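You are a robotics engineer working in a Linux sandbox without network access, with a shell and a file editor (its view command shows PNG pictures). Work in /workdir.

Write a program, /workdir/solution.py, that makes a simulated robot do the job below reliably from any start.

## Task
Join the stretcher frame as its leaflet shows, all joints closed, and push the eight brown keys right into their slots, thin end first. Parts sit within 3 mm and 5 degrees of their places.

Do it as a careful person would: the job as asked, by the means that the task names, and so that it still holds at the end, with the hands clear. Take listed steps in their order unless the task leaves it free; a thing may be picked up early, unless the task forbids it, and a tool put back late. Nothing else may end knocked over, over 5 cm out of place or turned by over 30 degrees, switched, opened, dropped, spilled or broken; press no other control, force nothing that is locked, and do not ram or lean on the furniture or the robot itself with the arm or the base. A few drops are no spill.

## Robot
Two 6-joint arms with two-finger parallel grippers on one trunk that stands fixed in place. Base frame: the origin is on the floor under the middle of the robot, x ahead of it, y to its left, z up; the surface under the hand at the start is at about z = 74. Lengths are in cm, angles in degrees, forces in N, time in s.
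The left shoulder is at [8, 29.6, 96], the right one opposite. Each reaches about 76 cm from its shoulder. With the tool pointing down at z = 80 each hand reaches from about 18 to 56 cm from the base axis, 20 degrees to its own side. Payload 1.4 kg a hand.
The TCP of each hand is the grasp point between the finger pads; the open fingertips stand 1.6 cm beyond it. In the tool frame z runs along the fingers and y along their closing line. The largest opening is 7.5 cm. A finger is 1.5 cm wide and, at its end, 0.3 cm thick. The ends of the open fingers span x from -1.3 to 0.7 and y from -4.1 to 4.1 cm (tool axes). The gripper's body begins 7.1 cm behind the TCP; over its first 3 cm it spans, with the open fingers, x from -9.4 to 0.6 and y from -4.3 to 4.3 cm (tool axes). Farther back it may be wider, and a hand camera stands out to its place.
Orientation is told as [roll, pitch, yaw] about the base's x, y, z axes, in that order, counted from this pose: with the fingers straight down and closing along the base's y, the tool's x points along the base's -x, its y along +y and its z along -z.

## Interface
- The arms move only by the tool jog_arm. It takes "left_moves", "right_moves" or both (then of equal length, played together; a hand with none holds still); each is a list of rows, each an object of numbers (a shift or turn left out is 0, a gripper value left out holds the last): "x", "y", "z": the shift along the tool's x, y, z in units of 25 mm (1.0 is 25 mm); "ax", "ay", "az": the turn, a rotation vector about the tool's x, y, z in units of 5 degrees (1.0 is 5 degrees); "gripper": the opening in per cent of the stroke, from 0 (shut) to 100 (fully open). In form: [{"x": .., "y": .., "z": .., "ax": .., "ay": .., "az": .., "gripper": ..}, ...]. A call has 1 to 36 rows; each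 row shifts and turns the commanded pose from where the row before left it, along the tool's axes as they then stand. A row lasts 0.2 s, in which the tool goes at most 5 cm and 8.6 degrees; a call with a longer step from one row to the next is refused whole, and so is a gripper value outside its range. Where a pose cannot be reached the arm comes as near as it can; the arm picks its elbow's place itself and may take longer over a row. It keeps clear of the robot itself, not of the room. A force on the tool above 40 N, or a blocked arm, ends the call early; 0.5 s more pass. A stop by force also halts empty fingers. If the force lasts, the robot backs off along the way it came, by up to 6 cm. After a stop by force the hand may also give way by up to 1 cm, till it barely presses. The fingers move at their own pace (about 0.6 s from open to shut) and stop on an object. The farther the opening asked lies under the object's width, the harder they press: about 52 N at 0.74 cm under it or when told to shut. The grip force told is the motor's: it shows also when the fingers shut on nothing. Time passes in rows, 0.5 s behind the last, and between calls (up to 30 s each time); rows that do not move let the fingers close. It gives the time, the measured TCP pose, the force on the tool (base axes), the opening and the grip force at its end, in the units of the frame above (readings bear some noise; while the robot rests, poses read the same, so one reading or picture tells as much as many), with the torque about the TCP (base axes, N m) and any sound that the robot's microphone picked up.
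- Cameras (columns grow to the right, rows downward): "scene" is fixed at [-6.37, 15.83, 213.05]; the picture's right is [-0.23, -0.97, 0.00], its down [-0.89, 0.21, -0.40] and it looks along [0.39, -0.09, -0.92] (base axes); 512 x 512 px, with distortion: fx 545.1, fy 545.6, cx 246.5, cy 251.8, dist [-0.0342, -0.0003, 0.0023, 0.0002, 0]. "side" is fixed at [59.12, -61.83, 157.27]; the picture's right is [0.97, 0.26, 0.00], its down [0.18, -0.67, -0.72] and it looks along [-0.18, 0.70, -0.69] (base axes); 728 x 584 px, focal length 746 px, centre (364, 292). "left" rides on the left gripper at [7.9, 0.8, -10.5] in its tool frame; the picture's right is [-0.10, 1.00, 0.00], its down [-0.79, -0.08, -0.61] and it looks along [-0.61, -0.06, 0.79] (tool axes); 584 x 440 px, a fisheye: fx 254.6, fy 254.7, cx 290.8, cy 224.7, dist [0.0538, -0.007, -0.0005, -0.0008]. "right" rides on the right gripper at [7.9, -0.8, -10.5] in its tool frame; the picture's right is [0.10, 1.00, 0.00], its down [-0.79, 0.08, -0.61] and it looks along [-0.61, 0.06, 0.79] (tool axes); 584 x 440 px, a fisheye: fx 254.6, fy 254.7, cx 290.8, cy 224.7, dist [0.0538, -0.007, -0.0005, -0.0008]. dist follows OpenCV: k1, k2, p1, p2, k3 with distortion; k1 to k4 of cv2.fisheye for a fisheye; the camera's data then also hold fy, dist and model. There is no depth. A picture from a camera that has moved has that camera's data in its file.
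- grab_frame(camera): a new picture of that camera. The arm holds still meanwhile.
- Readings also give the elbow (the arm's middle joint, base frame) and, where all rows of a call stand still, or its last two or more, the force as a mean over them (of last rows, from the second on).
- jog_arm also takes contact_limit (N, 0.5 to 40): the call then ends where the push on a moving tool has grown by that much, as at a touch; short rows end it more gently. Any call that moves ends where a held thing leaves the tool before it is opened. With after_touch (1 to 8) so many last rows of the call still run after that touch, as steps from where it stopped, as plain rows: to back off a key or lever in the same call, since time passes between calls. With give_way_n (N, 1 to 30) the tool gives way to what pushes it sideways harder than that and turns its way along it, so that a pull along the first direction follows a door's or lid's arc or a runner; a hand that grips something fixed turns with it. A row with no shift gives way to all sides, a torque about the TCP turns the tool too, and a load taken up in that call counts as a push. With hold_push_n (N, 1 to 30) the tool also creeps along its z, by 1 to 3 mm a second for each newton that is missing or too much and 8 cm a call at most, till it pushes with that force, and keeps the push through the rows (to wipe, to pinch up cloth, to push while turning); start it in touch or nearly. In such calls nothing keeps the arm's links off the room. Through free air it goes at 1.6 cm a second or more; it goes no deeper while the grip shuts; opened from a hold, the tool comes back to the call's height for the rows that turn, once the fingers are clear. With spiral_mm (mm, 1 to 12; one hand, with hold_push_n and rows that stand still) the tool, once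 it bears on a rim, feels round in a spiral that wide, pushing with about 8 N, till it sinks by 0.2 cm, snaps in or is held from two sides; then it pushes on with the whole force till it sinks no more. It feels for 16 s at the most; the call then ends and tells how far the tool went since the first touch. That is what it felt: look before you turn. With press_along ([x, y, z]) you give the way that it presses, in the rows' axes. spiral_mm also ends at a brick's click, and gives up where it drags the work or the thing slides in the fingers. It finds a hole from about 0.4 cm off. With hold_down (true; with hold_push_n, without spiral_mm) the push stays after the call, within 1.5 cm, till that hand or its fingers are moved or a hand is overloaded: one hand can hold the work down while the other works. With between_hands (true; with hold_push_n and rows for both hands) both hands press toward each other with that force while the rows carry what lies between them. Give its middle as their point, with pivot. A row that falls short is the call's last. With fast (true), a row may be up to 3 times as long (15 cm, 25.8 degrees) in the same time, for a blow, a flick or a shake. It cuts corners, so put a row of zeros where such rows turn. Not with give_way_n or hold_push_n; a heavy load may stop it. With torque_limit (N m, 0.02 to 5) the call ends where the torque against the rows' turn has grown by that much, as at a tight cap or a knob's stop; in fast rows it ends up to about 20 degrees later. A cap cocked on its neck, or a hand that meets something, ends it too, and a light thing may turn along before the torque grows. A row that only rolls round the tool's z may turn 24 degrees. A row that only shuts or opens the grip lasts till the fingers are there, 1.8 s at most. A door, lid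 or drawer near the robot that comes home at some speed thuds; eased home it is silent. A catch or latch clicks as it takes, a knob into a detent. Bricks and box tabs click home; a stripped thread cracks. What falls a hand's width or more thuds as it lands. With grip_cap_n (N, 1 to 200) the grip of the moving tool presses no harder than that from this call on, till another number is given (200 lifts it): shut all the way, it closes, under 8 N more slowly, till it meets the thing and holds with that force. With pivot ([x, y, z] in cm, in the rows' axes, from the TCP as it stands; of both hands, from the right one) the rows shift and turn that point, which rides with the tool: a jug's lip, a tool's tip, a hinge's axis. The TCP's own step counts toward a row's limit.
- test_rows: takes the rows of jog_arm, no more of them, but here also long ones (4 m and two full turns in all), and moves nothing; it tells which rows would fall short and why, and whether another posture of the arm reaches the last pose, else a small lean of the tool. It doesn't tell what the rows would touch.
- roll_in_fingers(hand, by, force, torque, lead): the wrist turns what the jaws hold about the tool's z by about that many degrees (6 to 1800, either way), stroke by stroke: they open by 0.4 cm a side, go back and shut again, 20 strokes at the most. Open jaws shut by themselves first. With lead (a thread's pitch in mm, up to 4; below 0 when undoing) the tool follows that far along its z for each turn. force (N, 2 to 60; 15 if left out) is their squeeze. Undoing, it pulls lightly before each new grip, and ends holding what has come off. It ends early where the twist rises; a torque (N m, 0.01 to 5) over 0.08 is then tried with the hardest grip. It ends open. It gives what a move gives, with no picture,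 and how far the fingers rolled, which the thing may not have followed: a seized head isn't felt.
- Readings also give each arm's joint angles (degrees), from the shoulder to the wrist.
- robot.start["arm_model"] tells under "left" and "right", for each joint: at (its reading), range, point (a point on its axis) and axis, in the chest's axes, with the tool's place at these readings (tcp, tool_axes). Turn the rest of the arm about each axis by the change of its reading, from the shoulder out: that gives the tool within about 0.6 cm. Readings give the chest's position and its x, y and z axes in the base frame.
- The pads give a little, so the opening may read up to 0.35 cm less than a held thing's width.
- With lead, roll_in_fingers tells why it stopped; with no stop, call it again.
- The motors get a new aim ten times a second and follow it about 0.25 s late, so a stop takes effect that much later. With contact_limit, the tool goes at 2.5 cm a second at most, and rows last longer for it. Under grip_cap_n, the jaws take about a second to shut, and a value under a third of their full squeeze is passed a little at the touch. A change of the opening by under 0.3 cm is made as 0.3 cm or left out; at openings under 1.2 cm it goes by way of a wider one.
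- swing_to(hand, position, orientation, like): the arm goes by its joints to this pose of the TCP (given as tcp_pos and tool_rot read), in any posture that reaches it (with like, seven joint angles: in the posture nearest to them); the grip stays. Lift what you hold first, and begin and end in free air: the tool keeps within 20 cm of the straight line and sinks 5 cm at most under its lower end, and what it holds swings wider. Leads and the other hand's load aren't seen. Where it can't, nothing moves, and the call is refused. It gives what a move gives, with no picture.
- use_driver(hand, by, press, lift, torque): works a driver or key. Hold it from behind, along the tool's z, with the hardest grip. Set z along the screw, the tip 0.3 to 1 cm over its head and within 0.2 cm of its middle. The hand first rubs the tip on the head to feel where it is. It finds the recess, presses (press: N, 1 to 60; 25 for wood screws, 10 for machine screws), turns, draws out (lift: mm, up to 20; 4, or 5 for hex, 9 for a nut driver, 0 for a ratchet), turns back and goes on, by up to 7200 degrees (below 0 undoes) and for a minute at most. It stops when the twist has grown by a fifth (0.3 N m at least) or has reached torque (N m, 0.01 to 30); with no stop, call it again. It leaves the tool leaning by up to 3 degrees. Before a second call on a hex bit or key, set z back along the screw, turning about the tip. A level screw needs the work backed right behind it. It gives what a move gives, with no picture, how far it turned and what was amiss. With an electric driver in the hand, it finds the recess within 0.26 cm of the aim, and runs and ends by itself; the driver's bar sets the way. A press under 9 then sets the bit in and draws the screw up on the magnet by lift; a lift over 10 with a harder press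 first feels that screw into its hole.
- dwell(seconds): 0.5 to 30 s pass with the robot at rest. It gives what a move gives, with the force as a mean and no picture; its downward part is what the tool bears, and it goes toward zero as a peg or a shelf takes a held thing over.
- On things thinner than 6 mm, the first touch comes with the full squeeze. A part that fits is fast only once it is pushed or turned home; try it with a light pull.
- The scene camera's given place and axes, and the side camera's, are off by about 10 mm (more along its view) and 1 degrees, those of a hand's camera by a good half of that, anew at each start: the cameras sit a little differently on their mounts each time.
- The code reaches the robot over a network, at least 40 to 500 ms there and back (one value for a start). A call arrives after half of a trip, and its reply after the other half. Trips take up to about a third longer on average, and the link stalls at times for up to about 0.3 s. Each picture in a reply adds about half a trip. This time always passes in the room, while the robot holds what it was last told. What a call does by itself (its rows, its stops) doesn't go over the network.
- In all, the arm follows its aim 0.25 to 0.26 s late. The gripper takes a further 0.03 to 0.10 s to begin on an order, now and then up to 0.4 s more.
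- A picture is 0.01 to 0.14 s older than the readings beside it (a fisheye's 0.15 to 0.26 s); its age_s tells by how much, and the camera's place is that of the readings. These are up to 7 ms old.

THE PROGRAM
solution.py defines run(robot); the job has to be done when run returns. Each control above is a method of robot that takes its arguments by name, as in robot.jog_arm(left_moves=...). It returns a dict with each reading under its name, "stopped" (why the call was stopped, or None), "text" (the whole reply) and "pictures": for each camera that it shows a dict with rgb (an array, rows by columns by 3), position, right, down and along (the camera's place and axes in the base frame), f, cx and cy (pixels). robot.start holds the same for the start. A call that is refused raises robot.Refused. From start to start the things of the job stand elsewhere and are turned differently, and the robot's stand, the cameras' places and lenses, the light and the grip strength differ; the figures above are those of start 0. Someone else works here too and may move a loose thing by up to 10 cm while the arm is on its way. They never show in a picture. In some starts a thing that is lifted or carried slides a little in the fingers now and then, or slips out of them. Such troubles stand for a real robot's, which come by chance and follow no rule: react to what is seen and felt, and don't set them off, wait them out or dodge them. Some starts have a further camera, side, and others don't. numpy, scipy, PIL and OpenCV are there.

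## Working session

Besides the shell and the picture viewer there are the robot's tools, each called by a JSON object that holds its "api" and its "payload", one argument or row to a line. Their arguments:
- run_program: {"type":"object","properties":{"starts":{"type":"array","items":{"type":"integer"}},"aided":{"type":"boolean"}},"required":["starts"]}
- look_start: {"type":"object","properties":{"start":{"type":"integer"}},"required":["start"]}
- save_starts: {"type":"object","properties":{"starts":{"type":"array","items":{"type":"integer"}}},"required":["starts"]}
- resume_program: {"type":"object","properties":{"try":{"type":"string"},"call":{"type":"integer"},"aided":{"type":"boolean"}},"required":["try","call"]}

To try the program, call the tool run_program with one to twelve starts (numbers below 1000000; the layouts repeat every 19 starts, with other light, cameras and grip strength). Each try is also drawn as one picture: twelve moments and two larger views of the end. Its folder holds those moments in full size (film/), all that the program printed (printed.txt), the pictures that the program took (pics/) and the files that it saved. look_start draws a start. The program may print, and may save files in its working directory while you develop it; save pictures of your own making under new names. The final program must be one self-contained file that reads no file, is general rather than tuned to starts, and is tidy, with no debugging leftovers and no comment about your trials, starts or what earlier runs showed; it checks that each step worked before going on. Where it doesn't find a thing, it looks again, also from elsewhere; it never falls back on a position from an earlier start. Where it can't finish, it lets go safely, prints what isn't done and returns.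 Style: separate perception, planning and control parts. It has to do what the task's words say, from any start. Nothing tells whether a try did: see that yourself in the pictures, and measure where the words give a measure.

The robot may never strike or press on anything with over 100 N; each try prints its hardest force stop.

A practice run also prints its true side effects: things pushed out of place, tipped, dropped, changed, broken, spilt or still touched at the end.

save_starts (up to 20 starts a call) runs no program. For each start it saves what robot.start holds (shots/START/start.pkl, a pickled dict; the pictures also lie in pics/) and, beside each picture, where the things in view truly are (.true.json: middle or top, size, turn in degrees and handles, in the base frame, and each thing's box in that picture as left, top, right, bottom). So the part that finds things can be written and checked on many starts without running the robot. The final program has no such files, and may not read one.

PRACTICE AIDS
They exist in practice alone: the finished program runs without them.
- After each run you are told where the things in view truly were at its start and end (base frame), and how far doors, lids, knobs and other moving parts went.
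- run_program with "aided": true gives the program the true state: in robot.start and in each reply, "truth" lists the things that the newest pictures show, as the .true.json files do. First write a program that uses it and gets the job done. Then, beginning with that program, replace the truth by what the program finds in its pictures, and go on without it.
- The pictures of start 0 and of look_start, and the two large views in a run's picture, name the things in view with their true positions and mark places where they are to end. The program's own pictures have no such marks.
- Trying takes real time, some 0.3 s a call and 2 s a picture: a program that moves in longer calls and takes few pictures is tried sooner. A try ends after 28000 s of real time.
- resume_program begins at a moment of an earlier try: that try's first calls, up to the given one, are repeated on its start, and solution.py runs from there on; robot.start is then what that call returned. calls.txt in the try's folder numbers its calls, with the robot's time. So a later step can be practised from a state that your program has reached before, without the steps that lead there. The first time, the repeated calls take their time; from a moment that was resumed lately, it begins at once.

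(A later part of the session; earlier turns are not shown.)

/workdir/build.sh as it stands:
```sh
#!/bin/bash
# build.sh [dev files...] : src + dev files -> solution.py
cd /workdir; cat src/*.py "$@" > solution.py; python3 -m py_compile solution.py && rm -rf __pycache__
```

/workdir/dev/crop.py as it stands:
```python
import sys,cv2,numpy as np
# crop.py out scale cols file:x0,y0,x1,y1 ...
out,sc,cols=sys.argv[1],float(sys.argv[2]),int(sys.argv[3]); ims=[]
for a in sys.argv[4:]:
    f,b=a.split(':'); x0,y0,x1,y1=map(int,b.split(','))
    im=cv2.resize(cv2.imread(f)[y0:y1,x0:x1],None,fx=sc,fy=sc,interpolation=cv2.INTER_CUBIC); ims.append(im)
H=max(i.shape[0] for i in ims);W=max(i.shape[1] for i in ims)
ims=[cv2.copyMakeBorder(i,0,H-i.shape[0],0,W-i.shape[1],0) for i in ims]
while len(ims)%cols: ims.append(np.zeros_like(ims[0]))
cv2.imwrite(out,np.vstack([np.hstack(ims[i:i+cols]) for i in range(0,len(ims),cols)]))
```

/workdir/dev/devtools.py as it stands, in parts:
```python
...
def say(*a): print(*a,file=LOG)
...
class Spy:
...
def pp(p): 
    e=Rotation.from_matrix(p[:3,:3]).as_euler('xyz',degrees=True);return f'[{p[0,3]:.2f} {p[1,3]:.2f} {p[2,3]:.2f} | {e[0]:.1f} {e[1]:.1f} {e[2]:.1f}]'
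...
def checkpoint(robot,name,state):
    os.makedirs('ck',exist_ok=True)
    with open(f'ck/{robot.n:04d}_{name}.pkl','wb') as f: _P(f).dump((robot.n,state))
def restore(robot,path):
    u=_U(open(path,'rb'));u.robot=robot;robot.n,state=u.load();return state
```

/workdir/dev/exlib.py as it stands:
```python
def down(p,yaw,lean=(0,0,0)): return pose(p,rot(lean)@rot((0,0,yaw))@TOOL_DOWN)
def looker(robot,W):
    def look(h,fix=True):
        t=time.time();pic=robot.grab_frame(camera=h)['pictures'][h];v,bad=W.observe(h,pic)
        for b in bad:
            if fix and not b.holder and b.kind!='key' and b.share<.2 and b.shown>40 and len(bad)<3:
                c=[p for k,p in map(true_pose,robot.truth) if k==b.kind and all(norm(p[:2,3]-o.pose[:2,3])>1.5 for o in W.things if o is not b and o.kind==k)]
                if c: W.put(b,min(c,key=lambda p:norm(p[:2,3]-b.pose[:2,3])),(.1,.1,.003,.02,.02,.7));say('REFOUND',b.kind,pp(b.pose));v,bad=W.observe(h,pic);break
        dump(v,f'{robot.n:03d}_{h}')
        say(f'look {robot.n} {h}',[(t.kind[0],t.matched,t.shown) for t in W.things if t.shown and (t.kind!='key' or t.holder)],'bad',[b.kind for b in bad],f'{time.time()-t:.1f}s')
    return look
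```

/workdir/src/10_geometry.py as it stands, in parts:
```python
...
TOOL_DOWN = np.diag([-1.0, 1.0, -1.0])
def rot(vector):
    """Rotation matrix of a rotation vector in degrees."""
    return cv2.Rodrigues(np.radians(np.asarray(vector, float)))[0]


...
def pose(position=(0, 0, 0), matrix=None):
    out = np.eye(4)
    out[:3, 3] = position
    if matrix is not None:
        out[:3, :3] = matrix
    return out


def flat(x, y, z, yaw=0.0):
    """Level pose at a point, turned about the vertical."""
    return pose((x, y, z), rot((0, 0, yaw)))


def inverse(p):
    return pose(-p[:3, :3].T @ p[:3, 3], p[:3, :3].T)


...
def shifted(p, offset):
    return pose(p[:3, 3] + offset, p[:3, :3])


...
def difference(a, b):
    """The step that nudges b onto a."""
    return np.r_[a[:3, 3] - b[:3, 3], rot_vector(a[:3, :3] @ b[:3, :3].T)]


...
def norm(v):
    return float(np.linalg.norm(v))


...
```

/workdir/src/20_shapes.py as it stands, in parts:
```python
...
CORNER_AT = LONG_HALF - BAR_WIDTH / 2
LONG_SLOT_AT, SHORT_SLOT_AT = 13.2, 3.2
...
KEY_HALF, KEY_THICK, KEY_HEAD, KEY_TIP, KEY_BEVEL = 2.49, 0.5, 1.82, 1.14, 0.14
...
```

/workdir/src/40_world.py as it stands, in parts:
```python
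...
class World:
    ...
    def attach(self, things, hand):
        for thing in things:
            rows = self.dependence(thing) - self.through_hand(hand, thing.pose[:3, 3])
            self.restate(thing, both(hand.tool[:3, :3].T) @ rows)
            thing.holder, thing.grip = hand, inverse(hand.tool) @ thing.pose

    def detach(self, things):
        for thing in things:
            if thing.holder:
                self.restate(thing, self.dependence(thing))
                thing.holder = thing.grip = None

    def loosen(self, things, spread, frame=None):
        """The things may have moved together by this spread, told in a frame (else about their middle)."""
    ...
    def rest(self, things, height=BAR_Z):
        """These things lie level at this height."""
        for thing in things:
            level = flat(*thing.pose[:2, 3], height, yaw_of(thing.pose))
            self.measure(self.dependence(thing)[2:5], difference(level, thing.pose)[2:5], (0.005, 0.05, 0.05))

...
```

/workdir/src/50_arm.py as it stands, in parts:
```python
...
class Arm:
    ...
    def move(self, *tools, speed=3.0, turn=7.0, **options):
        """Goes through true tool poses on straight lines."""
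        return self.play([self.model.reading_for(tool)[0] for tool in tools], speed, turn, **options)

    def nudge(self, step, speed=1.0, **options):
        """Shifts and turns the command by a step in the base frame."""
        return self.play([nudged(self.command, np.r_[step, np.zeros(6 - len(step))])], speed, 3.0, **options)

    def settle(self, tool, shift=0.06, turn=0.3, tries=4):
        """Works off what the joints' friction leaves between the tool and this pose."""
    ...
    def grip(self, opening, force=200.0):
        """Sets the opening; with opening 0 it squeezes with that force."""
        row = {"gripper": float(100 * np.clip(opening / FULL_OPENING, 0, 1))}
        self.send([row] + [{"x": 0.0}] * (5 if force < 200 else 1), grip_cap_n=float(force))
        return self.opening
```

```bash
cd /workdir && cat runs/009_start14/log.txt | cut -c1-200 | grep -v '^look.*bad \[\]'; ls runs/009_start14/fit | tr '\n' ' '
```

```text
   #79 l n=6 t=101.1 p=[29.88, 29.91, 91.72] r=[-0.5, -1.8, 0.6] F=[0.5, 0.0, -1.0] w=0.0 g=0.1 {'grip_cap_n': 10.0} 
   #80 r n=6 t=106.0 p=[36.47, -7.68, 80.67] r=[1.5, -1.8, -0.6] F=[-0.1, 0.0, -0.1] w=0.0 g=42.8 {'grip_cap_n': 10.0} 
   #81 r n=15 t=109.5 p=[51.29, -6.7, 82.36] r=[-0.1, -5.6, 73.7] F=[-4.0, -1.4, -1.3] w=0.0 g=42.0  ['right hand out of reach, approached as far as the arm can: row 14 (row 14: joint 4 at its end (1 
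   #82 l n=18 t=112.5 p=[26.06, 4.04, 86.85] r=[-0.9, -2.3, -52.0] F=[-1.5, 2.8, 0.0] w=0.0 g=0.0  ['left hand out of reach, approached as far as the arm can: row 11 (row 11: the arm would meet the ot
   #84 l n=20 t=114.0 p=[26.06, 4.03, 86.8] r=[-0.9, -2.2, -52.0] F=[-0.5, 2.7, -1.1] w=0.0 g=0.1  ['left hand out of reach, approached as far as the arm can: row 2 (row 2: the arm would meet the othe
   #85 l n=19 t=115.2 p=[26.07, 4.03, 86.81] r=[-0.9, -2.2, -52.0] F=[-1.3, 0.8, 0.8] w=0.0 g=0.0  ['left hand out of reach, approached as far as the arm can: row 2 (row 2: the arm would meet the othe
   #86 r n=10 t=117.4 p=[46.49, -8.84, 79.34] r=[9.0, 2.0, 81.1] F=[-0.8, -0.1, 1.5] w=0.0 g=42.0  ['right hand out of reach, approached as far as the arm can: row 7 (row 7: the arm would meet the oth
   #87 r n=7 t=118.5 p=[46.36, -8.9, 79.24] r=[9.3, 2.1, 81.1] F=[0.1, 0.6, 0.6] w=0.0 g=42.5  ['right hand out of reach, approached as far as the arm can: row 2 (row 2: the arm would meet the other a
   #90 r n=1 t=120.2 p=[45.86, -9.01, 78.95] r=[9.9, 2.6, 81.3] F=[3.4, 2.7, -1.5] w=0.0 g=42.2  
   L [-0.7, 1.5, 0.3] [26.08, 4.02, 86.81]
   #91 r n=1 t=121.1 p=[45.61, -9.0, 78.9] r=[9.8, 2.5, 81.4] F=[4.1, 1.7, -0.9] w=0.0 g=42.6  
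   L [-1.0, 0.8, -0.1] [26.08, 4.02, 86.81]
   #92 r n=1 t=122.1 p=[45.53, -9.0, 78.87] r=[9.4, 2.2, 81.4] F=[3.6, 2.1, -1.0] w=0.0 g=42.1  
   L [-0.5, 1.1, 0.2] [26.08, 4.02, 86.81]
   #93 r n=1 t=123.0 p=[45.27, -9.01, 78.89] r=[9.4, 2.2, 81.6] F=[3.4, 0.7, -0.8] w=0.0 g=42.6  
   L [0.2, 0.6, 0.1] [26.08, 4.01, 86.81]
   #94 r n=1 t=123.8 p=[44.96, -8.99, 78.84] r=[9.4, 2.2, 81.7] F=[2.8, 1.2, -0.9] w=0.0 g=41.9  
   L [-0.5, 0.2, -0.5] [26.08, 4.01, 86.81]
   #95 r n=1 t=124.8 p=[44.75, -8.99, 78.88] r=[9.3, 2.1, 81.8] F=[4.4, 2.4, -1.4] w=0.0 g=42.8  
   L [-1.1, 0.9, 1.1] [26.08, 4.01, 86.81]
   #96 r n=1 t=125.7 p=[44.45, -9.02, 78.83] r=[9.3, 2.2, 81.8] F=[3.7, 0.3, -0.5] w=0.0 g=42.2  
   L [-0.4, 0.0, -0.5] [26.09, 4.01, 86.81]
   #97 r n=1 t=126.5 p=[44.12, -8.99, 78.88] r=[9.3, 2.3, 81.8] F=[3.0, 0.8, -0.6] w=0.0 g=42.5  
   L [0.3, 0.8, 0.0] [26.09, 4.01, 86.81]
   #98 r n=1 t=127.4 p=[43.85, -8.95, 78.9] r=[9.3, 2.2, 81.8] F=[3.8, 1.9, -0.6] w=0.0 g=42.2  
   L [0.0, 0.6, 0.1] [26.09, 4.01, 86.81]
   #99 r n=1 t=128.3 p=[43.46, -9.06, 78.87] r=[9.3, 2.3, 81.8] F=[2.9, 1.4, -0.9] w=0.0 g=42.4  
   L [-0.3, 0.7, 0.5] [26.09, 4.01, 86.81]
   #100 r n=1 t=129.2 p=[43.26, -9.05, 78.93] r=[9.3, 2.3, 81.8] F=[2.7, 1.9, -1.0] w=0.0 g=41.8  
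   L [-1.0, 0.3, -0.5] [26.09, 4.01, 86.81]
   #101 r n=1 t=130.2 p=[42.93, -9.0, 78.92] r=[9.3, 2.3, 81.9] F=[2.8, 1.8, -1.0] w=0.0 g=42.3  
   L [-0.4, 0.1, 0.2] [26.09, 4.01, 86.81]
   #102 r n=1 t=131.1 p=[42.64, -9.05, 78.93] r=[9.3, 2.3, 81.9] F=[3.6, 1.6, -0.4] w=0.0 g=42.3  
   L [-0.3, 0.0, -0.6] [26.09, 4.01, 86.81]
   #103 r n=1 t=132.0 p=[42.37, -9.09, 79.03] r=[9.2, 2.3, 81.8] F=[3.7, 1.1, 1.6] w=0.0 g=41.9  
   L [-0.7, 0.4, 0.7] [26.09, 4.01, 86.81]
REFOUND long [28.70 10.00 75.70 | 0.0 0.0 -95.0]
look 104 left [('l', 134, 134), ('l', 201, 233), ('s', 0, 14), ('s', 35, 41), ('b', 118, 120)] bad ['short'] 1.2s
REFOUND short [35.70 -9.00 75.70 | 0.0 0.0 -5.0]
rel [0.05 0.04 -0.00 | 0.0 -0.0 -0.0]
   #106 r n=5 t=135.1 p=[44.7, -8.9, 79.17] r=[9.1, 2.2, 81.2] F=[-2.6, -1.0, 0.0] w=0.0 g=42.1  
   #107 l n=2 t=136.2 p=[25.1, 4.17, 86.7] r=[-0.9, -1.7, -52.3] F=[1.4, -1.3, -0.5] w=0.0 g=0.1  
   #108 r n=4 t=137.8 p=[44.67, -9.11, 83.81] r=[9.5, 2.5, 81.2] F=[-0.1, 0.3, -1.6] w=0.0 g=41.7  
   #109 l n=14 t=141.3 p=[29.89, 24.83, 89.65] r=[-0.7, -1.5, 0.2] F=[-0.4, 0.2, 0.3] w=0.0 g=0.0  
   #110 r n=2 t=142.8 p=[44.59, -9.06, 84.01] r=[9.3, 2.5, 81.4] F=[1.1, 0.8, 0.6] w=5.05 g=0.0 {'grip_cap_n': 200.0} 
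   #111 r n=16 t=146.7 p=[33.8, -8.2, 80.69] r=[1.6, -1.3, -5.9] F=[1.7, 0.8, -0.1] w=5.05 g=0.0  
rel [0.05 0.03 0.00 | 0.0 -0.0 -0.0]
   #113 r n=7 t=149.2 p=[33.87, -7.97, 75.88] r=[1.8, -1.5, -5.9] F=[0.5, 0.7, 0.9] w=5.05 g=0.0  
   #114 r n=1 t=150.2 p=[33.9, -7.91, 75.77] r=[1.9, -1.8, -6.3] F=[0.4, 1.1, 0.2] w=5.05 g=0.1  
   #115 r n=1 t=151.1 p=[33.92, -7.92, 75.81] r=[1.9, -1.8, -6.4] F=[-0.2, -0.1, -1.6] w=5.05 g=0.0  
   #116 r n=1 t=151.9 p=[33.93, -7.9, 75.82] r=[1.9, -1.9, -6.4] F=[-1.2, -0.2, -0.1] w=5.05 g=0.0  
   #117 r n=1 t=152.8 p=[34.06, -7.84, 75.95] r=[2.0, -2.0, -6.4] F=[0.3, -0.6, -0.7] w=5.05 g=0.1  
   #118 r n=2 t=154.1 p=[34.14, -7.83, 76.05] r=[1.6, -2.1, -6.5] F=[0.8, -0.1, 0.2] w=3.17 g=55.2 {'grip_cap_n': 200.0} 
   #120 r n=1 t=155.4 p=[34.53, -7.92, 76.04] r=[1.4, -2.0, -6.4] F=[-2.2, -1.7, -0.6] w=3.17 g=55.2  
rel [0.37 0.10 0.02 | -0.2 0.3 0.6] long [28.75 10.07 75.70 | -0.0 0.0 -94.7]
   #122 r n=1 t=156.8 p=[35.13, -7.91, 76.08] r=[1.5, -2.3, -6.4] F=[-2.2, -1.1, -0.4] w=3.17 g=55.1  
rel [0.97 0.11 0.05 | -0.1 0.2 0.6] long [28.74 10.10 75.70 | -0.0 0.0 -94.7]
   #124 r n=1 t=158.2 p=[35.56, -7.99, 76.07] r=[1.5, -2.2, -6.4] F=[-1.8, -0.5, 0.3] w=3.17 g=54.8  
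rel [1.17 0.08 0.03 | -0.1 0.2 0.4] long [28.85 10.07 75.70 | -0.0 0.0 -94.4]
   #126 r n=2 t=159.7 p=[35.07, -7.88, 76.06] r=[1.7, -2.2, -6.5] F=[2.5, 1.0, 0.5] w=3.17 g=55.0  
rel [0.81 -0.02 0.00 | 0.1 0.2 0.0] long [28.83 10.10 75.70 | -0.0 0.0 -94.4]
   #128 r n=2 t=161.3 p=[34.33, -7.8, 76.07] r=[1.7, -2.2, -6.4] F=[2.7, 1.9, 1.4] w=3.17 g=54.8  
rel [0.08 0.01 0.01 | 0.1 0.3 0.2] long [28.84 10.11 75.70 | -0.0 0.0 -94.5]
   #130 r n=2 t=163.1 p=[34.21, -7.84, 75.99] r=[1.6, -2.1, -6.3] F=[0.9, 0.4, -0.5] w=5.47 g=0.0 {'grip_cap_n': 200.0} 
   #131 r n=4 t=164.6 p=[34.11, -8.06, 80.64] r=[1.6, -2.1, -6.2] F=[0.1, 0.3, -1.1] w=5.47 g=0.1  
rel [0.10 0.01 0.01 | -0.0 -0.0 0.2]
   #133 r n=2 t=166.4 p=[34.13, -8.03, 80.69] r=[1.7, -2.1, -6.2] F=[0.1, 0.0, -0.4] w=3.17 g=0.0 {'grip_cap_n': 200.0} 
   #134 r n=18 t=170.7 p=[39.25, -17.02, 79.7] r=[-2.0, -0.2, 94.8] F=[0.3, 1.5, -0.9] w=3.17 g=0.1  
   #136 r n=6 t=173.0 p=[39.45, -17.03, 77.27] r=[-2.3, 0.0, 94.8] F=[-2.9, 1.6, 11.9] w=3.15 g=0.1  
   #137 r n=1 t=174.0 p=[39.42, -17.02, 77.21] r=[-2.2, 0.3, 94.8] F=[-3.4, 0.8, 15.6] w=3.14 g=0.2  
   #138 r n=1 t=174.8 p=[39.41, -17.02, 77.17] r=[-2.2, 0.3, 94.7] F=[-3.4, 2.1, 17.1] w=3.15 g=0.0  
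   #139 r n=1 t=175.7 p=[39.39, -17.02, 77.15] r=[-2.5, 0.3, 94.7] F=[-1.6, 2.7, 21.1] w=3.15 g=0.0  
   #140 r n=1 t=176.6 p=[39.4, -17.02, 77.12] r=[-2.4, 0.4, 94.7] F=[-3.5, 1.4, 23.5] w=3.15 g=0.1  
err [-0.05 -0.03  0.35 -0.76 -0.35  0.2 ]
   #142 r n=2 t=178.4 p=[39.39, -17.06, 77.12] r=[-2.3, 0.6, 94.5] F=[-2.3, 1.8, 22.3] w=1.61 g=55.7 {'grip_cap_n': 200.0} 
[1.35 -0.04 1.56 | 179.7 -0.9 -0.6]
   #144 r n=9 t=181.3 p=[39.35, -17.12, 81.31] r=[-2.1, 0.5, 94.8] F=[-0.4, -1.1, -0.4] w=1.61 g=54.5  
[1.36 -0.07 1.56 | 179.9 -0.9 -1.1]
   #146 r n=18 t=186.1 p=[33.94, -2.71, 81.52] r=[1.6, -0.9, -6.7] F=[0.1, -0.6, -0.3] w=1.61 g=55.2  
   #148 r n=8 t=188.9 p=[33.47, -2.57, 77.08] r=[1.8, -0.6, -6.8] F=[0.3, -0.5, 0.4] w=1.61 g=55.4  
krel [-0.58 0.23 -0.05 | 0.3 -0.2 0.5]
   #150 r n=2 t=190.5 p=[33.03, -2.64, 76.83] r=[1.5, -0.3, -6.7] F=[0.7, 1.6, -0.4] w=1.61 g=55.0  
   #151 r n=1 t=191.5 p=[33.18, -2.35, 77.1] r=[2.2, -0.9, -7.4] F=[2.0, 1.1, -1.4] w=1.61 g=54.6  
   #152 r n=1 t=192.4 p=[33.18, -2.33, 77.14] r=[2.3, -1.0, -7.4] F=[1.4, 1.2, -1.2] w=1.61 g=55.3  
   #153 r n=1 t=193.3 p=[33.34, -2.16, 77.36] r=[2.4, -1.0, -7.4] F=[-1.0, -0.8, -0.1] w=1.61 g=55.0  
   #154 r n=1 t=194.2 p=[33.31, -2.3, 77.3] r=[2.4, -0.8, -7.5] F=[-0.4, 1.4, -0.2] w=1.61 g=54.7  
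krel [-0.29 -0.14 0.11 | -0.2 0.0 -0.1] [1.37 -0.07 1.56 | 179.9 -0.9 -1.4]
   #156 r n=2 t=195.8 p=[33.19, -2.53, 77.06] r=[2.2, -0.7, -7.3] F=[-0.7, -0.5, -0.1] w=1.61 g=54.8  
   #157 r n=1 t=196.7 p=[33.3, -2.54, 77.11] r=[2.2, -0.7, -7.4] F=[-1.6, -0.5, -0.9] w=1.61 g=55.2  
   #158 r n=1 t=197.6 p=[33.33, -2.35, 77.18] r=[2.1, -0.9, -7.2] F=[-1.7, -1.2, 0.7] w=1.61 g=54.9  
   #159 r n=1 t=198.5 p=[33.33, -2.34, 77.18] r=[2.1, -0.9, -7.2] F=[-1.3, -1.6, 0.5] w=1.61 g=54.9  
   #160 r n=1 t=199.3 p=[33.21, -2.35, 77.14] r=[2.0, -0.8, -7.2] F=[1.0, 1.0, -0.1] w=1.61 g=54.9  
krel [-0.29 0.00 -0.02 | 0.1 -0.1 0.1] [1.37 -0.07 1.56 | 179.9 -0.8 -1.4]
   #162 r n=1 t=200.8 p=[32.78, -2.42, 77.01] r=[1.8, -0.7, -7.1] F=[1.4, 0.7, -0.5] w=1.61 g=55.4  
krel [0.10 0.12 -0.18 | 0.3 -0.3 0.3] long [28.79 10.13 75.70 | -0.0 0.0 -94.5]
   #164 r n=1 t=202.1 p=[32.42, -2.41, 77.05] r=[1.8, -0.7, -7.1] F=[2.3, 1.1, -1.0] w=1.61 g=55.7  
krel [0.13 0.09 -0.15 | 0.3 -0.3 0.7] long [28.58 10.14 75.70 | -0.0 0.0 -95.1]
   #166 r n=1 t=203.6 p=[32.04, -2.37, 77.06] r=[1.7, -0.7, -7.1] F=[2.1, 0.8, -0.7] w=1.61 g=54.7  
krel [0.12 0.06 -0.14 | 0.4 -0.2 1.3] long [28.35 10.18 75.70 | -0.0 0.0 -95.7]
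   #168 r n=1 t=204.9 p=[31.65, -2.37, 77.06] r=[1.7, -0.7, -7.2] F=[1.8, 0.6, -0.6] w=1.61 g=55.0  
krel [0.12 0.04 -0.14 | 0.2 -0.1 1.9] long [28.13 10.20 75.70 | -0.0 0.0 -96.4]
   #170 r n=1 t=206.3 p=[31.3, -2.32, 76.99] r=[1.8, -0.8, -7.2] F=[2.8, 0.7, -1.0] w=1.61 g=55.1  
krel [0.11 0.01 -0.22 | 0.3 0.0 2.7] long [27.92 10.23 75.70 | -0.0 0.0 -97.0]
   #172 r n=1 t=207.7 p=[30.85, -2.27, 77.04] r=[1.7, -0.8, -7.2] F=[0.1, 0.1, -0.7] w=1.61 g=55.0  
krel [0.11 -0.05 -0.17 | 0.3 0.0 3.3] long [27.66 10.26 75.70 | -0.0 0.0 -97.8]
   #174 r n=1 t=209.1 p=[30.47, -2.24, 77.07] r=[1.7, -0.8, -7.1] F=[2.1, 1.0, 0.0] w=1.61 g=55.5  
krel [0.10 -0.09 -0.16 | 0.2 0.1 4.1] long [27.46 10.27 75.70 | -0.0 0.0 -98.5]
   #176 r n=1 t=210.4 p=[29.99, -2.22, 77.11] r=[1.7, -0.8, -7.2] F=[1.9, 1.1, -0.8] w=1.61 g=55.0  
krel [0.10 -0.11 -0.13 | 0.2 0.1 5.2] long [27.26 10.31 75.70 | -0.0 0.0 -99.7]
   #178 r n=1 t=211.8 p=[29.61, -2.12, 77.12] r=[1.7, -0.8, -7.2] F=[1.0, 0.6, -0.3] w=1.61 g=55.0  
krel [0.08 -0.21 -0.13 | 0.2 0.2 6.5] long [27.12 10.33 75.70 | -0.0 0.0 -100.9]
083_left.jpg 088_right.jpg 089_left.jpg 104_left.jpg 105_right.jpg 112_right.jpg 119_right.jpg 121_right.jpg 123_right.jpg 125_right.jpg 127_right.jpg 129_right.jpg 132_right.jpg 135_right.jpg 141_right.jpg 143_right.jpg 145_right.jpg 147_right.jpg 149_right.jpg 155_right.jpg 161_right.jpg 163_right.jpg 165_right.jpg 167_right.jpg 169_right.jpg 171_right.jpg 173_right.jpg 175_right.jpg 177_right.jpg 179_right.jpg 
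```

```bash
cd /workdir && F=runs/009_start14/fit; python3 dev/crop.py pics/m.png 1.4 3 $F/141_right.jpg:380,200,820,620 $F/143_right.jpg:380,200,820,620 $F/145_right.jpg:380,200,820,620 $F/161_right.jpg:380,200,820,620 $F/163_right.jpg:380,200,820,620 $F/179_right.jpg:380,200,820,620; grep '^look' runs/009_start14/log.txt | tail -17 | cut -c1-150
```

```text
look 135 right [('l', 175, 176), ('l', 8, 8), ('s', 27, 27), ('r', 241, 280)] bad [] 1.1s
look 141 right [('l', 178, 180), ('s', 9, 11), ('r', 228, 284)] bad [] 1.0s
look 143 right [('l', 179, 180), ('s', 6, 6), ('k', 26, 33), ('r', 229, 289)] bad [] 1.1s
look 145 right [('l', 173, 174), ('l', 22, 22), ('s', 38, 41), ('k', 31, 33), ('r', 240, 263)] bad [] 1.2s
look 147 right [('l', 41, 43), ('l', 232, 233), ('s', 102, 137), ('s', 82, 88), ('b', 98, 101), ('k', 27, 33), ('r', 182, 227)] bad [] 1.0s
look 149 right [('l', 34, 35), ('l', 218, 223), ('s', 108, 128), ('s', 76, 80), ('b', 103, 106), ('k', 25, 28), ('r', 157, 200)] bad [] 1.2s
look 155 right [('l', 35, 36), ('l', 227, 228), ('s', 114, 125), ('s', 83, 87), ('b', 103, 104), ('k', 21, 25), ('r', 161, 196)] bad [] 1.1s
look 161 right [('l', 33, 35), ('l', 224, 225), ('s', 113, 123), ('s', 82, 83), ('b', 104, 105), ('k', 22, 25), ('r', 155, 193)] bad [] 1.3s
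look 163 right [('l', 33, 34), ('l', 224, 224), ('s', 109, 116), ('s', 78, 82), ('b', 100, 102), ('k', 21, 23), ('r', 148, 186)] bad [] 1.1s
look 165 right [('l', 34, 34), ('l', 214, 214), ('s', 109, 123), ('s', 80, 83), ('b', 99, 101), ('k', 22, 23), ('r', 145, 185)] bad [] 1.4s
look 167 right [('l', 31, 33), ('l', 212, 215), ('s', 123, 128), ('s', 85, 87), ('b', 97, 99), ('k', 23, 23), ('r', 151, 179)] bad [] 1.1s
look 169 right [('l', 31, 32), ('l', 212, 215), ('s', 126, 130), ('s', 82, 89), ('b', 95, 96), ('k', 23, 23), ('r', 147, 175)] bad [] 1.0s
look 171 right [('l', 30, 31), ('l', 211, 216), ('s', 123, 129), ('s', 81, 85), ('b', 93, 93), ('k', 21, 22), ('r', 142, 170)] bad [] 1.0s
look 173 right [('l', 29, 30), ('l', 210, 216), ('s', 127, 130), ('s', 82, 84), ('b', 91, 91), ('k', 21, 23), ('r', 139, 166)] bad [] 1.1s
look 175 right [('l', 29, 29), ('l', 222, 228), ('s', 132, 137), ('s', 81, 83), ('b', 87, 87), ('k', 23, 23), ('r', 134, 162)] bad [] 1.0s
look 177 right [('l', 27, 28), ('l', 217, 227), ('s', 144, 147), ('s', 83, 84), ('b', 83, 83), ('k', 22, 23), ('r', 125, 153)] bad [] 1.0s
look 179 right [('l', 25, 26), ('l', 217, 229), ('s', 138, 141), ('s', 81, 84), ('b', 81, 82), ('k', 23, 23), ('r', 121, 148)] bad [] 1.0s
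```

View /workdir/pics/m.png

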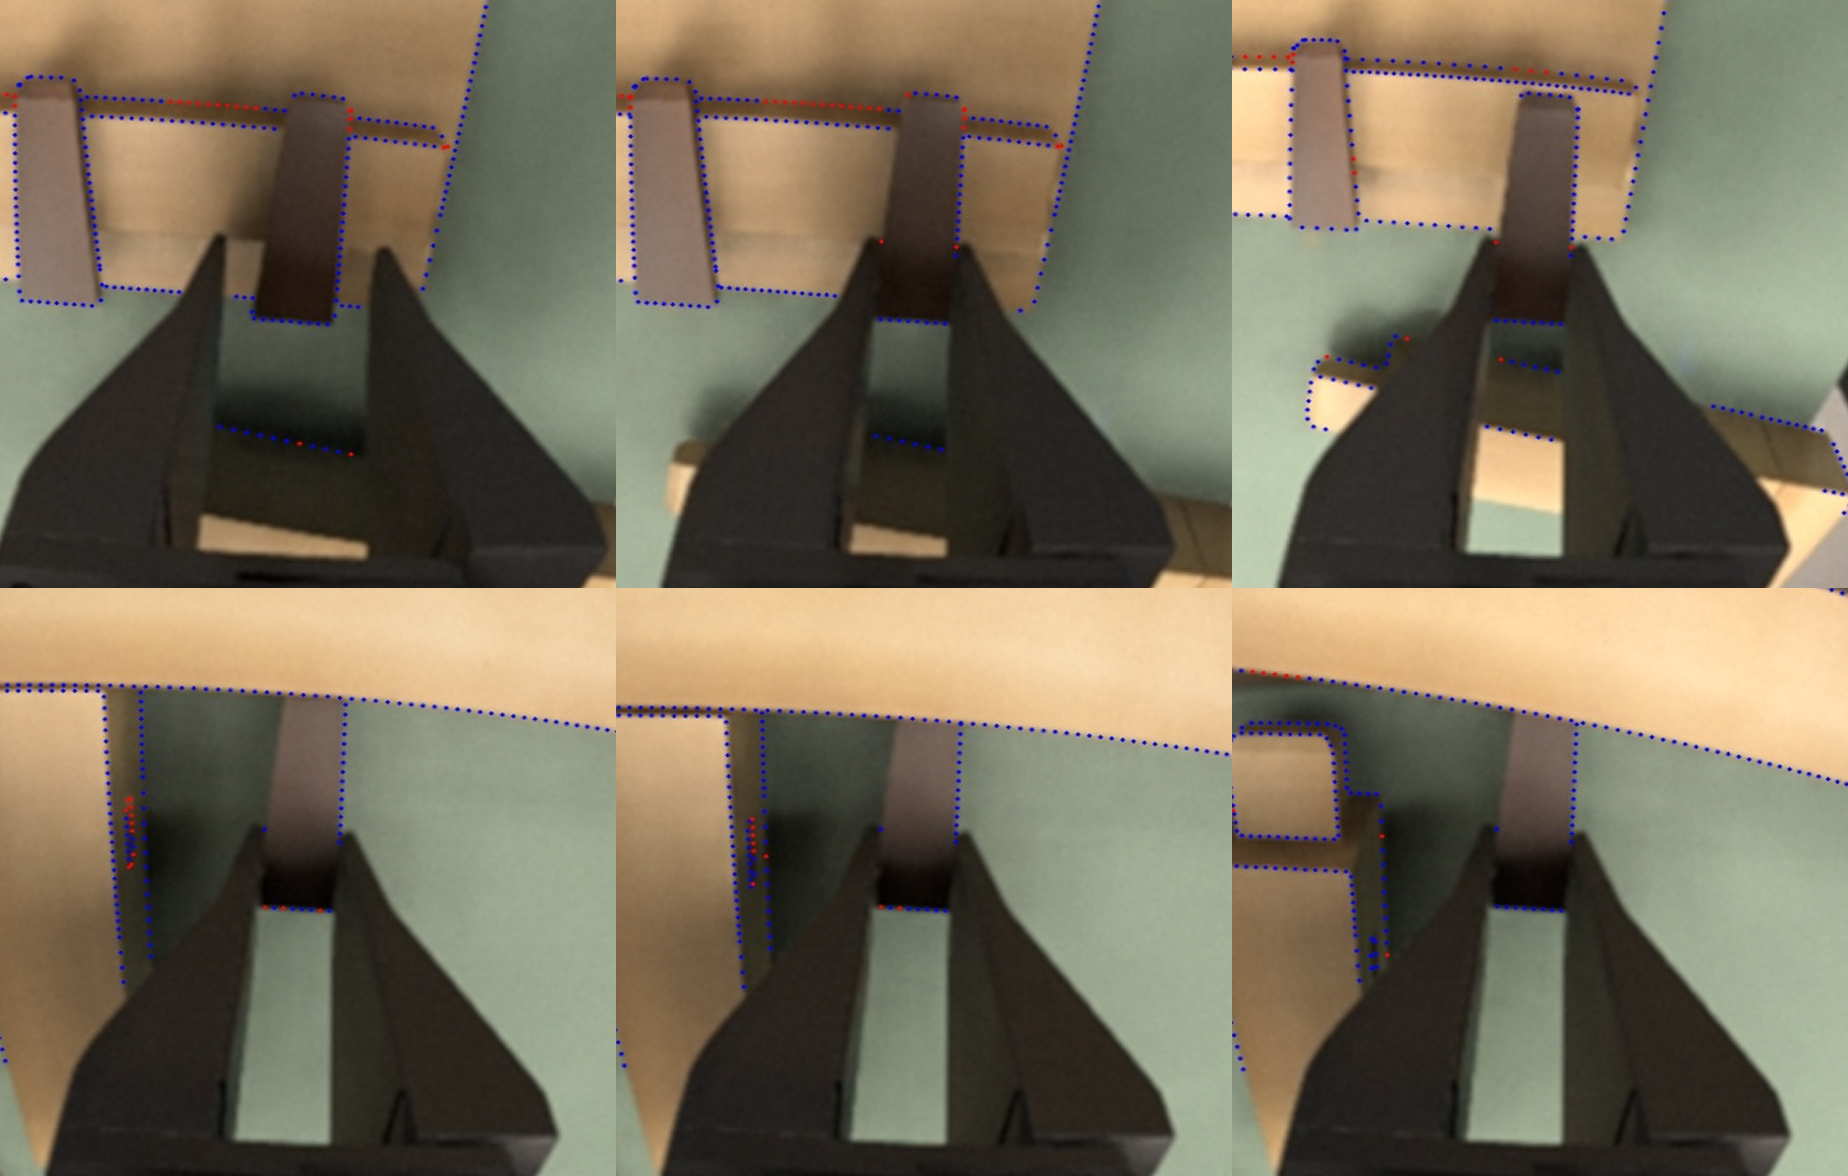

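View /workdir/runs/009_start14/film.png

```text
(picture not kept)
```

```bash
cd /workdir && ls runs/009_start14/pics | head -8; ls runs/009_start14/pics | wc -l; grep -E '#(81|82|86) ' runs/009_start14/log.txt | cut -c90-700; python3 - <<'EOF'
import json,glob
for f in sorted(glob.glob('/workdir/runs/009_start14/pics/*.true.json'))[-22:]:
    th=json.load(open(f))['things']
    print(f[-22:],[(t['centre'],t['size'],t['yaw']) for t in th if t['name']=='canvas key'][:1])
EOF
```

```text
095_right.json
095_right.png
103_left.json
103_left.png
109_right.json
109_right.png
110_left.json
110_left.png
62
0.0 g=42.0  ['right hand out of reach, approached as far as the arm can: row 14 (row 14: joint 4 at its end (1 is at the shoulder); short by 0.6 cm and 3.0 degrees)']
.0 g=0.0  ['left hand out of reach, approached as far as the arm can: row 11 (row 11: the arm would meet the other arm; short by 1.2 cm and 2.0 degrees)']
0 g=42.0  ['right hand out of reach, approached as far as the arm can: row 7 (row 7: the arm would meet the other arm; short by 0.9 cm and 2.0 degrees)']
```

```bash
cd /workdir && cat >> dev/exlib.py <<'EOF'
def leaned(arm,p,rel,lean):
    b=arm.model.kinematics.base;az=np.degrees(np.arctan2(p[1]-b[1],p[0]-b[0]))
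    return pose(p,rot((0,0,az))@rot((0,-lean,0))@rot((0,0,rel))@TOOL_DOWN)
EOF
cat > dev/ex7.py <<'EOF'
def run(robot):
    robot=Spy(robot);W,A,long,short,F=restore(robot,'/workdir/runs/008_start14/ck/0078_out.pkl');L,R=A['left'],A['right'];look=looker(robot,W)
    def goal(gap,z=0): return long.pose@flat(CORNER_AT*np.sign(-long.pose[1,0]),1.6+6.8+gap,z,90)@F
    def rel(): return pp(inverse(goal(0)@F)@short.pose@F)
    def loose():
        W.loosen([long],(.2,.1,0,0,0,1));W.loosen([short],(.2,.1,0,0,0,1))
    c=long.pose@flat(CORNER_AT*np.sign(-long.pose[1,0]),0,0);x,y=c[:2,3]
    L.grip(0);R.grip(0)
    R.move(shifted(R.tool,(0,0,3)),leaned(R,(x+20,y,82),60,15))
    L.move(leaned(L,(x-4,y+10,86),0,30),leaned(L,(x-4,y,82),-30,30));look('left')
    T=leaned(L,(x-3.2,y+.8,76.5),-30,30);L.move(T,speed=1);L.settle(T)
    T=leaned(R,(x+18.3,y+.2,76.7),60,15);R.move(T,speed=1);R.settle(T);look('right');look('left')
    for i in range(16):
        R.nudge(np.array((-.3,0,0)));say('   L',L.robot.last['left_ft_force'],L.robot.last['left_tcp_pos'])
        if i<5: loose();look('left');say('rel',rel())
        if R.force[0]>28 or R.stopped: break
    loose();look('left');look('right');say('rel',rel())
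    R.nudge(np.array((2.5,0,0)));L.nudge(np.array((-1,0,0)));R.move(shifted(R.tool,(0,0,5)));L.move(shifted(L.tool,(0,0,8)),down((30,25,90),0))
    G=F@pose((-1.5,0,0.3),TOOL_DOWN);R.grip(5)
    R.move(shifted(short.pose@G,(0,0,5)));loose();look('right');say('rel',rel());R.move(short.pose@G,speed=1.5);R.settle(short.pose@G)
    R.grip(0);W.attach([short],R.model);W.loosen([short],(.1,.15,.05,.5,.5,1),R.tool);look('right')
    d=-(goal(0)@F)[:3,0]
    for s in (-.5,-.5,-.5,.7,.7):
        R.nudge(d*s);W.loosen([long],(.3,.1,0,0,0,1));W.loosen([short],(.05,.02,.05,.2,.5,.2),R.tool);look('right');say('rel',rel(),'long',pp(long.pose))
    R.grip(5.5);W.detach([short]);W.loosen([short],(.1,.1,.05,.5,.5,1));W.rest([short]);R.move(shifted(R.tool,(0,0,5)));look('right');say('rel',rel())
    checkpoint(robot,'pressed',(W,A,long,short,F))
    key=[t for t in W.things if t.kind=='key'][0]
    def tk(): return min((t['centre'] for t in robot.truth if t['name']=='canvas key'),key=lambda c:norm(c-key.pose[:3,3]))
    G=pose((-1.4,0,1.6-0.12),rot((0,0,180))@TOOL_DOWN)
    R.grip(3.2);R.move(shifted(key.pose@G,(0,0,3)));look('right');R.move(shifted(key.pose@G,(0,0,.6)),speed=1);look('right');R.move(key.pose@G,speed=1);R.settle(key.pose@G);look('right');say('err',difference(R.tool,key.pose@G))
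    R.grip(0);W.attach([key],R.model);W.loosen([key],(.05,.1,.03,1,1,3),R.tool);look('right');say(pp(key.grip),pp(key.pose),tk())
    R.move(shifted(R.tool,(0,0,4.5)),speed=1);W.loosen([key],(.03,.02,.03,1,1,1),R.tool);look('right');say(pp(key.grip),pp(key.pose),tk())
    def kgoal(depth,z=0): return long.pose@flat(LONG_SLOT_AT*np.sign(-long.pose[1,0]),1.6+KEY_HALF-depth,z,-90)
    def krel(): return pp(inverse(kgoal(0))@key.pose),pp(key.pose),tk()
    R.move(kgoal(-1,4.5)@inverse(key.grip));look('right');R.move(kgoal(-1.2)@inverse(key.grip),speed=1);look('right');say('krel',krel())
    for i in range(2):
        T=kgoal(-.6+.3*i)@inverse(key.grip);R.move(T,speed=.5);R.settle(T);look('right');say('krel',krel(),pp(key.grip))
    checkpoint(robot,'kaim',(W,A,long,short,F,key))
    d=kgoal(0)[:3,0]
    for i in range(9):
        e=difference(kgoal(0),key.pose)[:3];e-=d*(e@d)
        R.nudge(d*.35+.7*e);W.loosen([long,short],(.2,.1,0,0,0,1));W.loosen([short],(.1,.1,0,0,0,.5));W.loosen([key],(.05,.02,.05,.5,1,.5),R.tool);look('right');say('krel',krel(),'long',pp(long.pose))
    checkpoint(robot,'kin',(W,A,long,short,F,key))
EOF
./build.sh dev/devtools.py dev/exlib.py dev/ex7.py
```

```text
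(no output)
```

{"api": "resume_program", "payload": {
  "try": "008_start14",
  "call": 78,
  "aided": true
}}

```text
start 14: the program ran to its end; ended at 220 s after 113 calls; force stops 0; side effects: frame key0 is still touched; picture: runs/010_start14/film.png
truly, at the start (base frame, cm): stamped stretcher bar middle [62.6, 10.1, 75.7], turned -92.0 degrees; long stretcher bar middle [31.0, 9.9, 75.7], turned 92.0 degrees; short stretcher bar middle [47.4, -0.1, 75.7], turned 63.0 degrees; short stretcher bar middle [45.4, 30.0, 75.7], turned 121.0 degrees; cross brace middle [48.4, 19.1, 75.7], turned -100.0 degrees; canvas key middle [39.8, -18.7, 75.9], turned -174.0 degrees; canvas key middle [40.7, -26.7, 75.9], turned -174.0 degrees; canvas key middle [45.0, -18.2, 75.9], turned -174.0 degrees; canvas key middle [45.9, -26.1, 75.9], turned -174.0 degrees; canvas key middle [50.2, -17.6, 75.9], turned -174.0 degrees; canvas key middle [51.1, -25.5, 75.9], turned -174.0 degrees; canvas key middle [55.3, -17.0, 75.9], turned -174.0 degrees; canvas key middle [56.2, -24.9, 75.9], turned -174.0 degrees; key rest middle [48.1, -22.3, 74.8], turned -84.0 degrees; green small tube middle [49.4, -45.4, 75.4], turned -90.0 degrees; black small tube middle [54.6, -45.4, 75.4], turned -90.0 degrees
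truly, at the end (base frame, cm): stamped stretcher bar middle [62.6, 10.1, 75.7], turned -92.0 degrees; long stretcher bar middle [27.7, 10.4, 75.7], turned 84.0 degrees; short stretcher bar middle [37.3, -8.2, 75.7], turned 89.0 degrees; short stretcher bar middle [45.4, 30.0, 75.7], turned 121.0 degrees; cross brace middle [48.4, 19.1, 75.7], turned -100.0 degrees; canvas key middle [30.4, -3.2, 75.8], turned 88.0 degrees; canvas key middle [40.5, -26.7, 75.9], turned -173.0 degrees; canvas key middle [44.8, -18.2, 75.9], turned -173.0 degrees; canvas key middle [45.7, -26.1, 75.9], turned -173.0 degrees; canvas key middle [49.9, -17.6, 75.9], turned -173.0 degrees; canvas key middle [50.9, -25.5, 75.9], turned -173.0 degrees; canvas key middle [55.1, -17.0, 75.9], turned -173.0 degrees; canvas key middle [56.0, -24.9, 75.9], turned -174.0 degrees; key rest middle [47.9, -22.3, 74.8], turned -83.0 degrees; dipper cup middle [34.0, 51.5, 75.7], turned 90.0 degrees; dipper cup middle [42.0, 51.5, 75.7], turned 90.0 degrees
```

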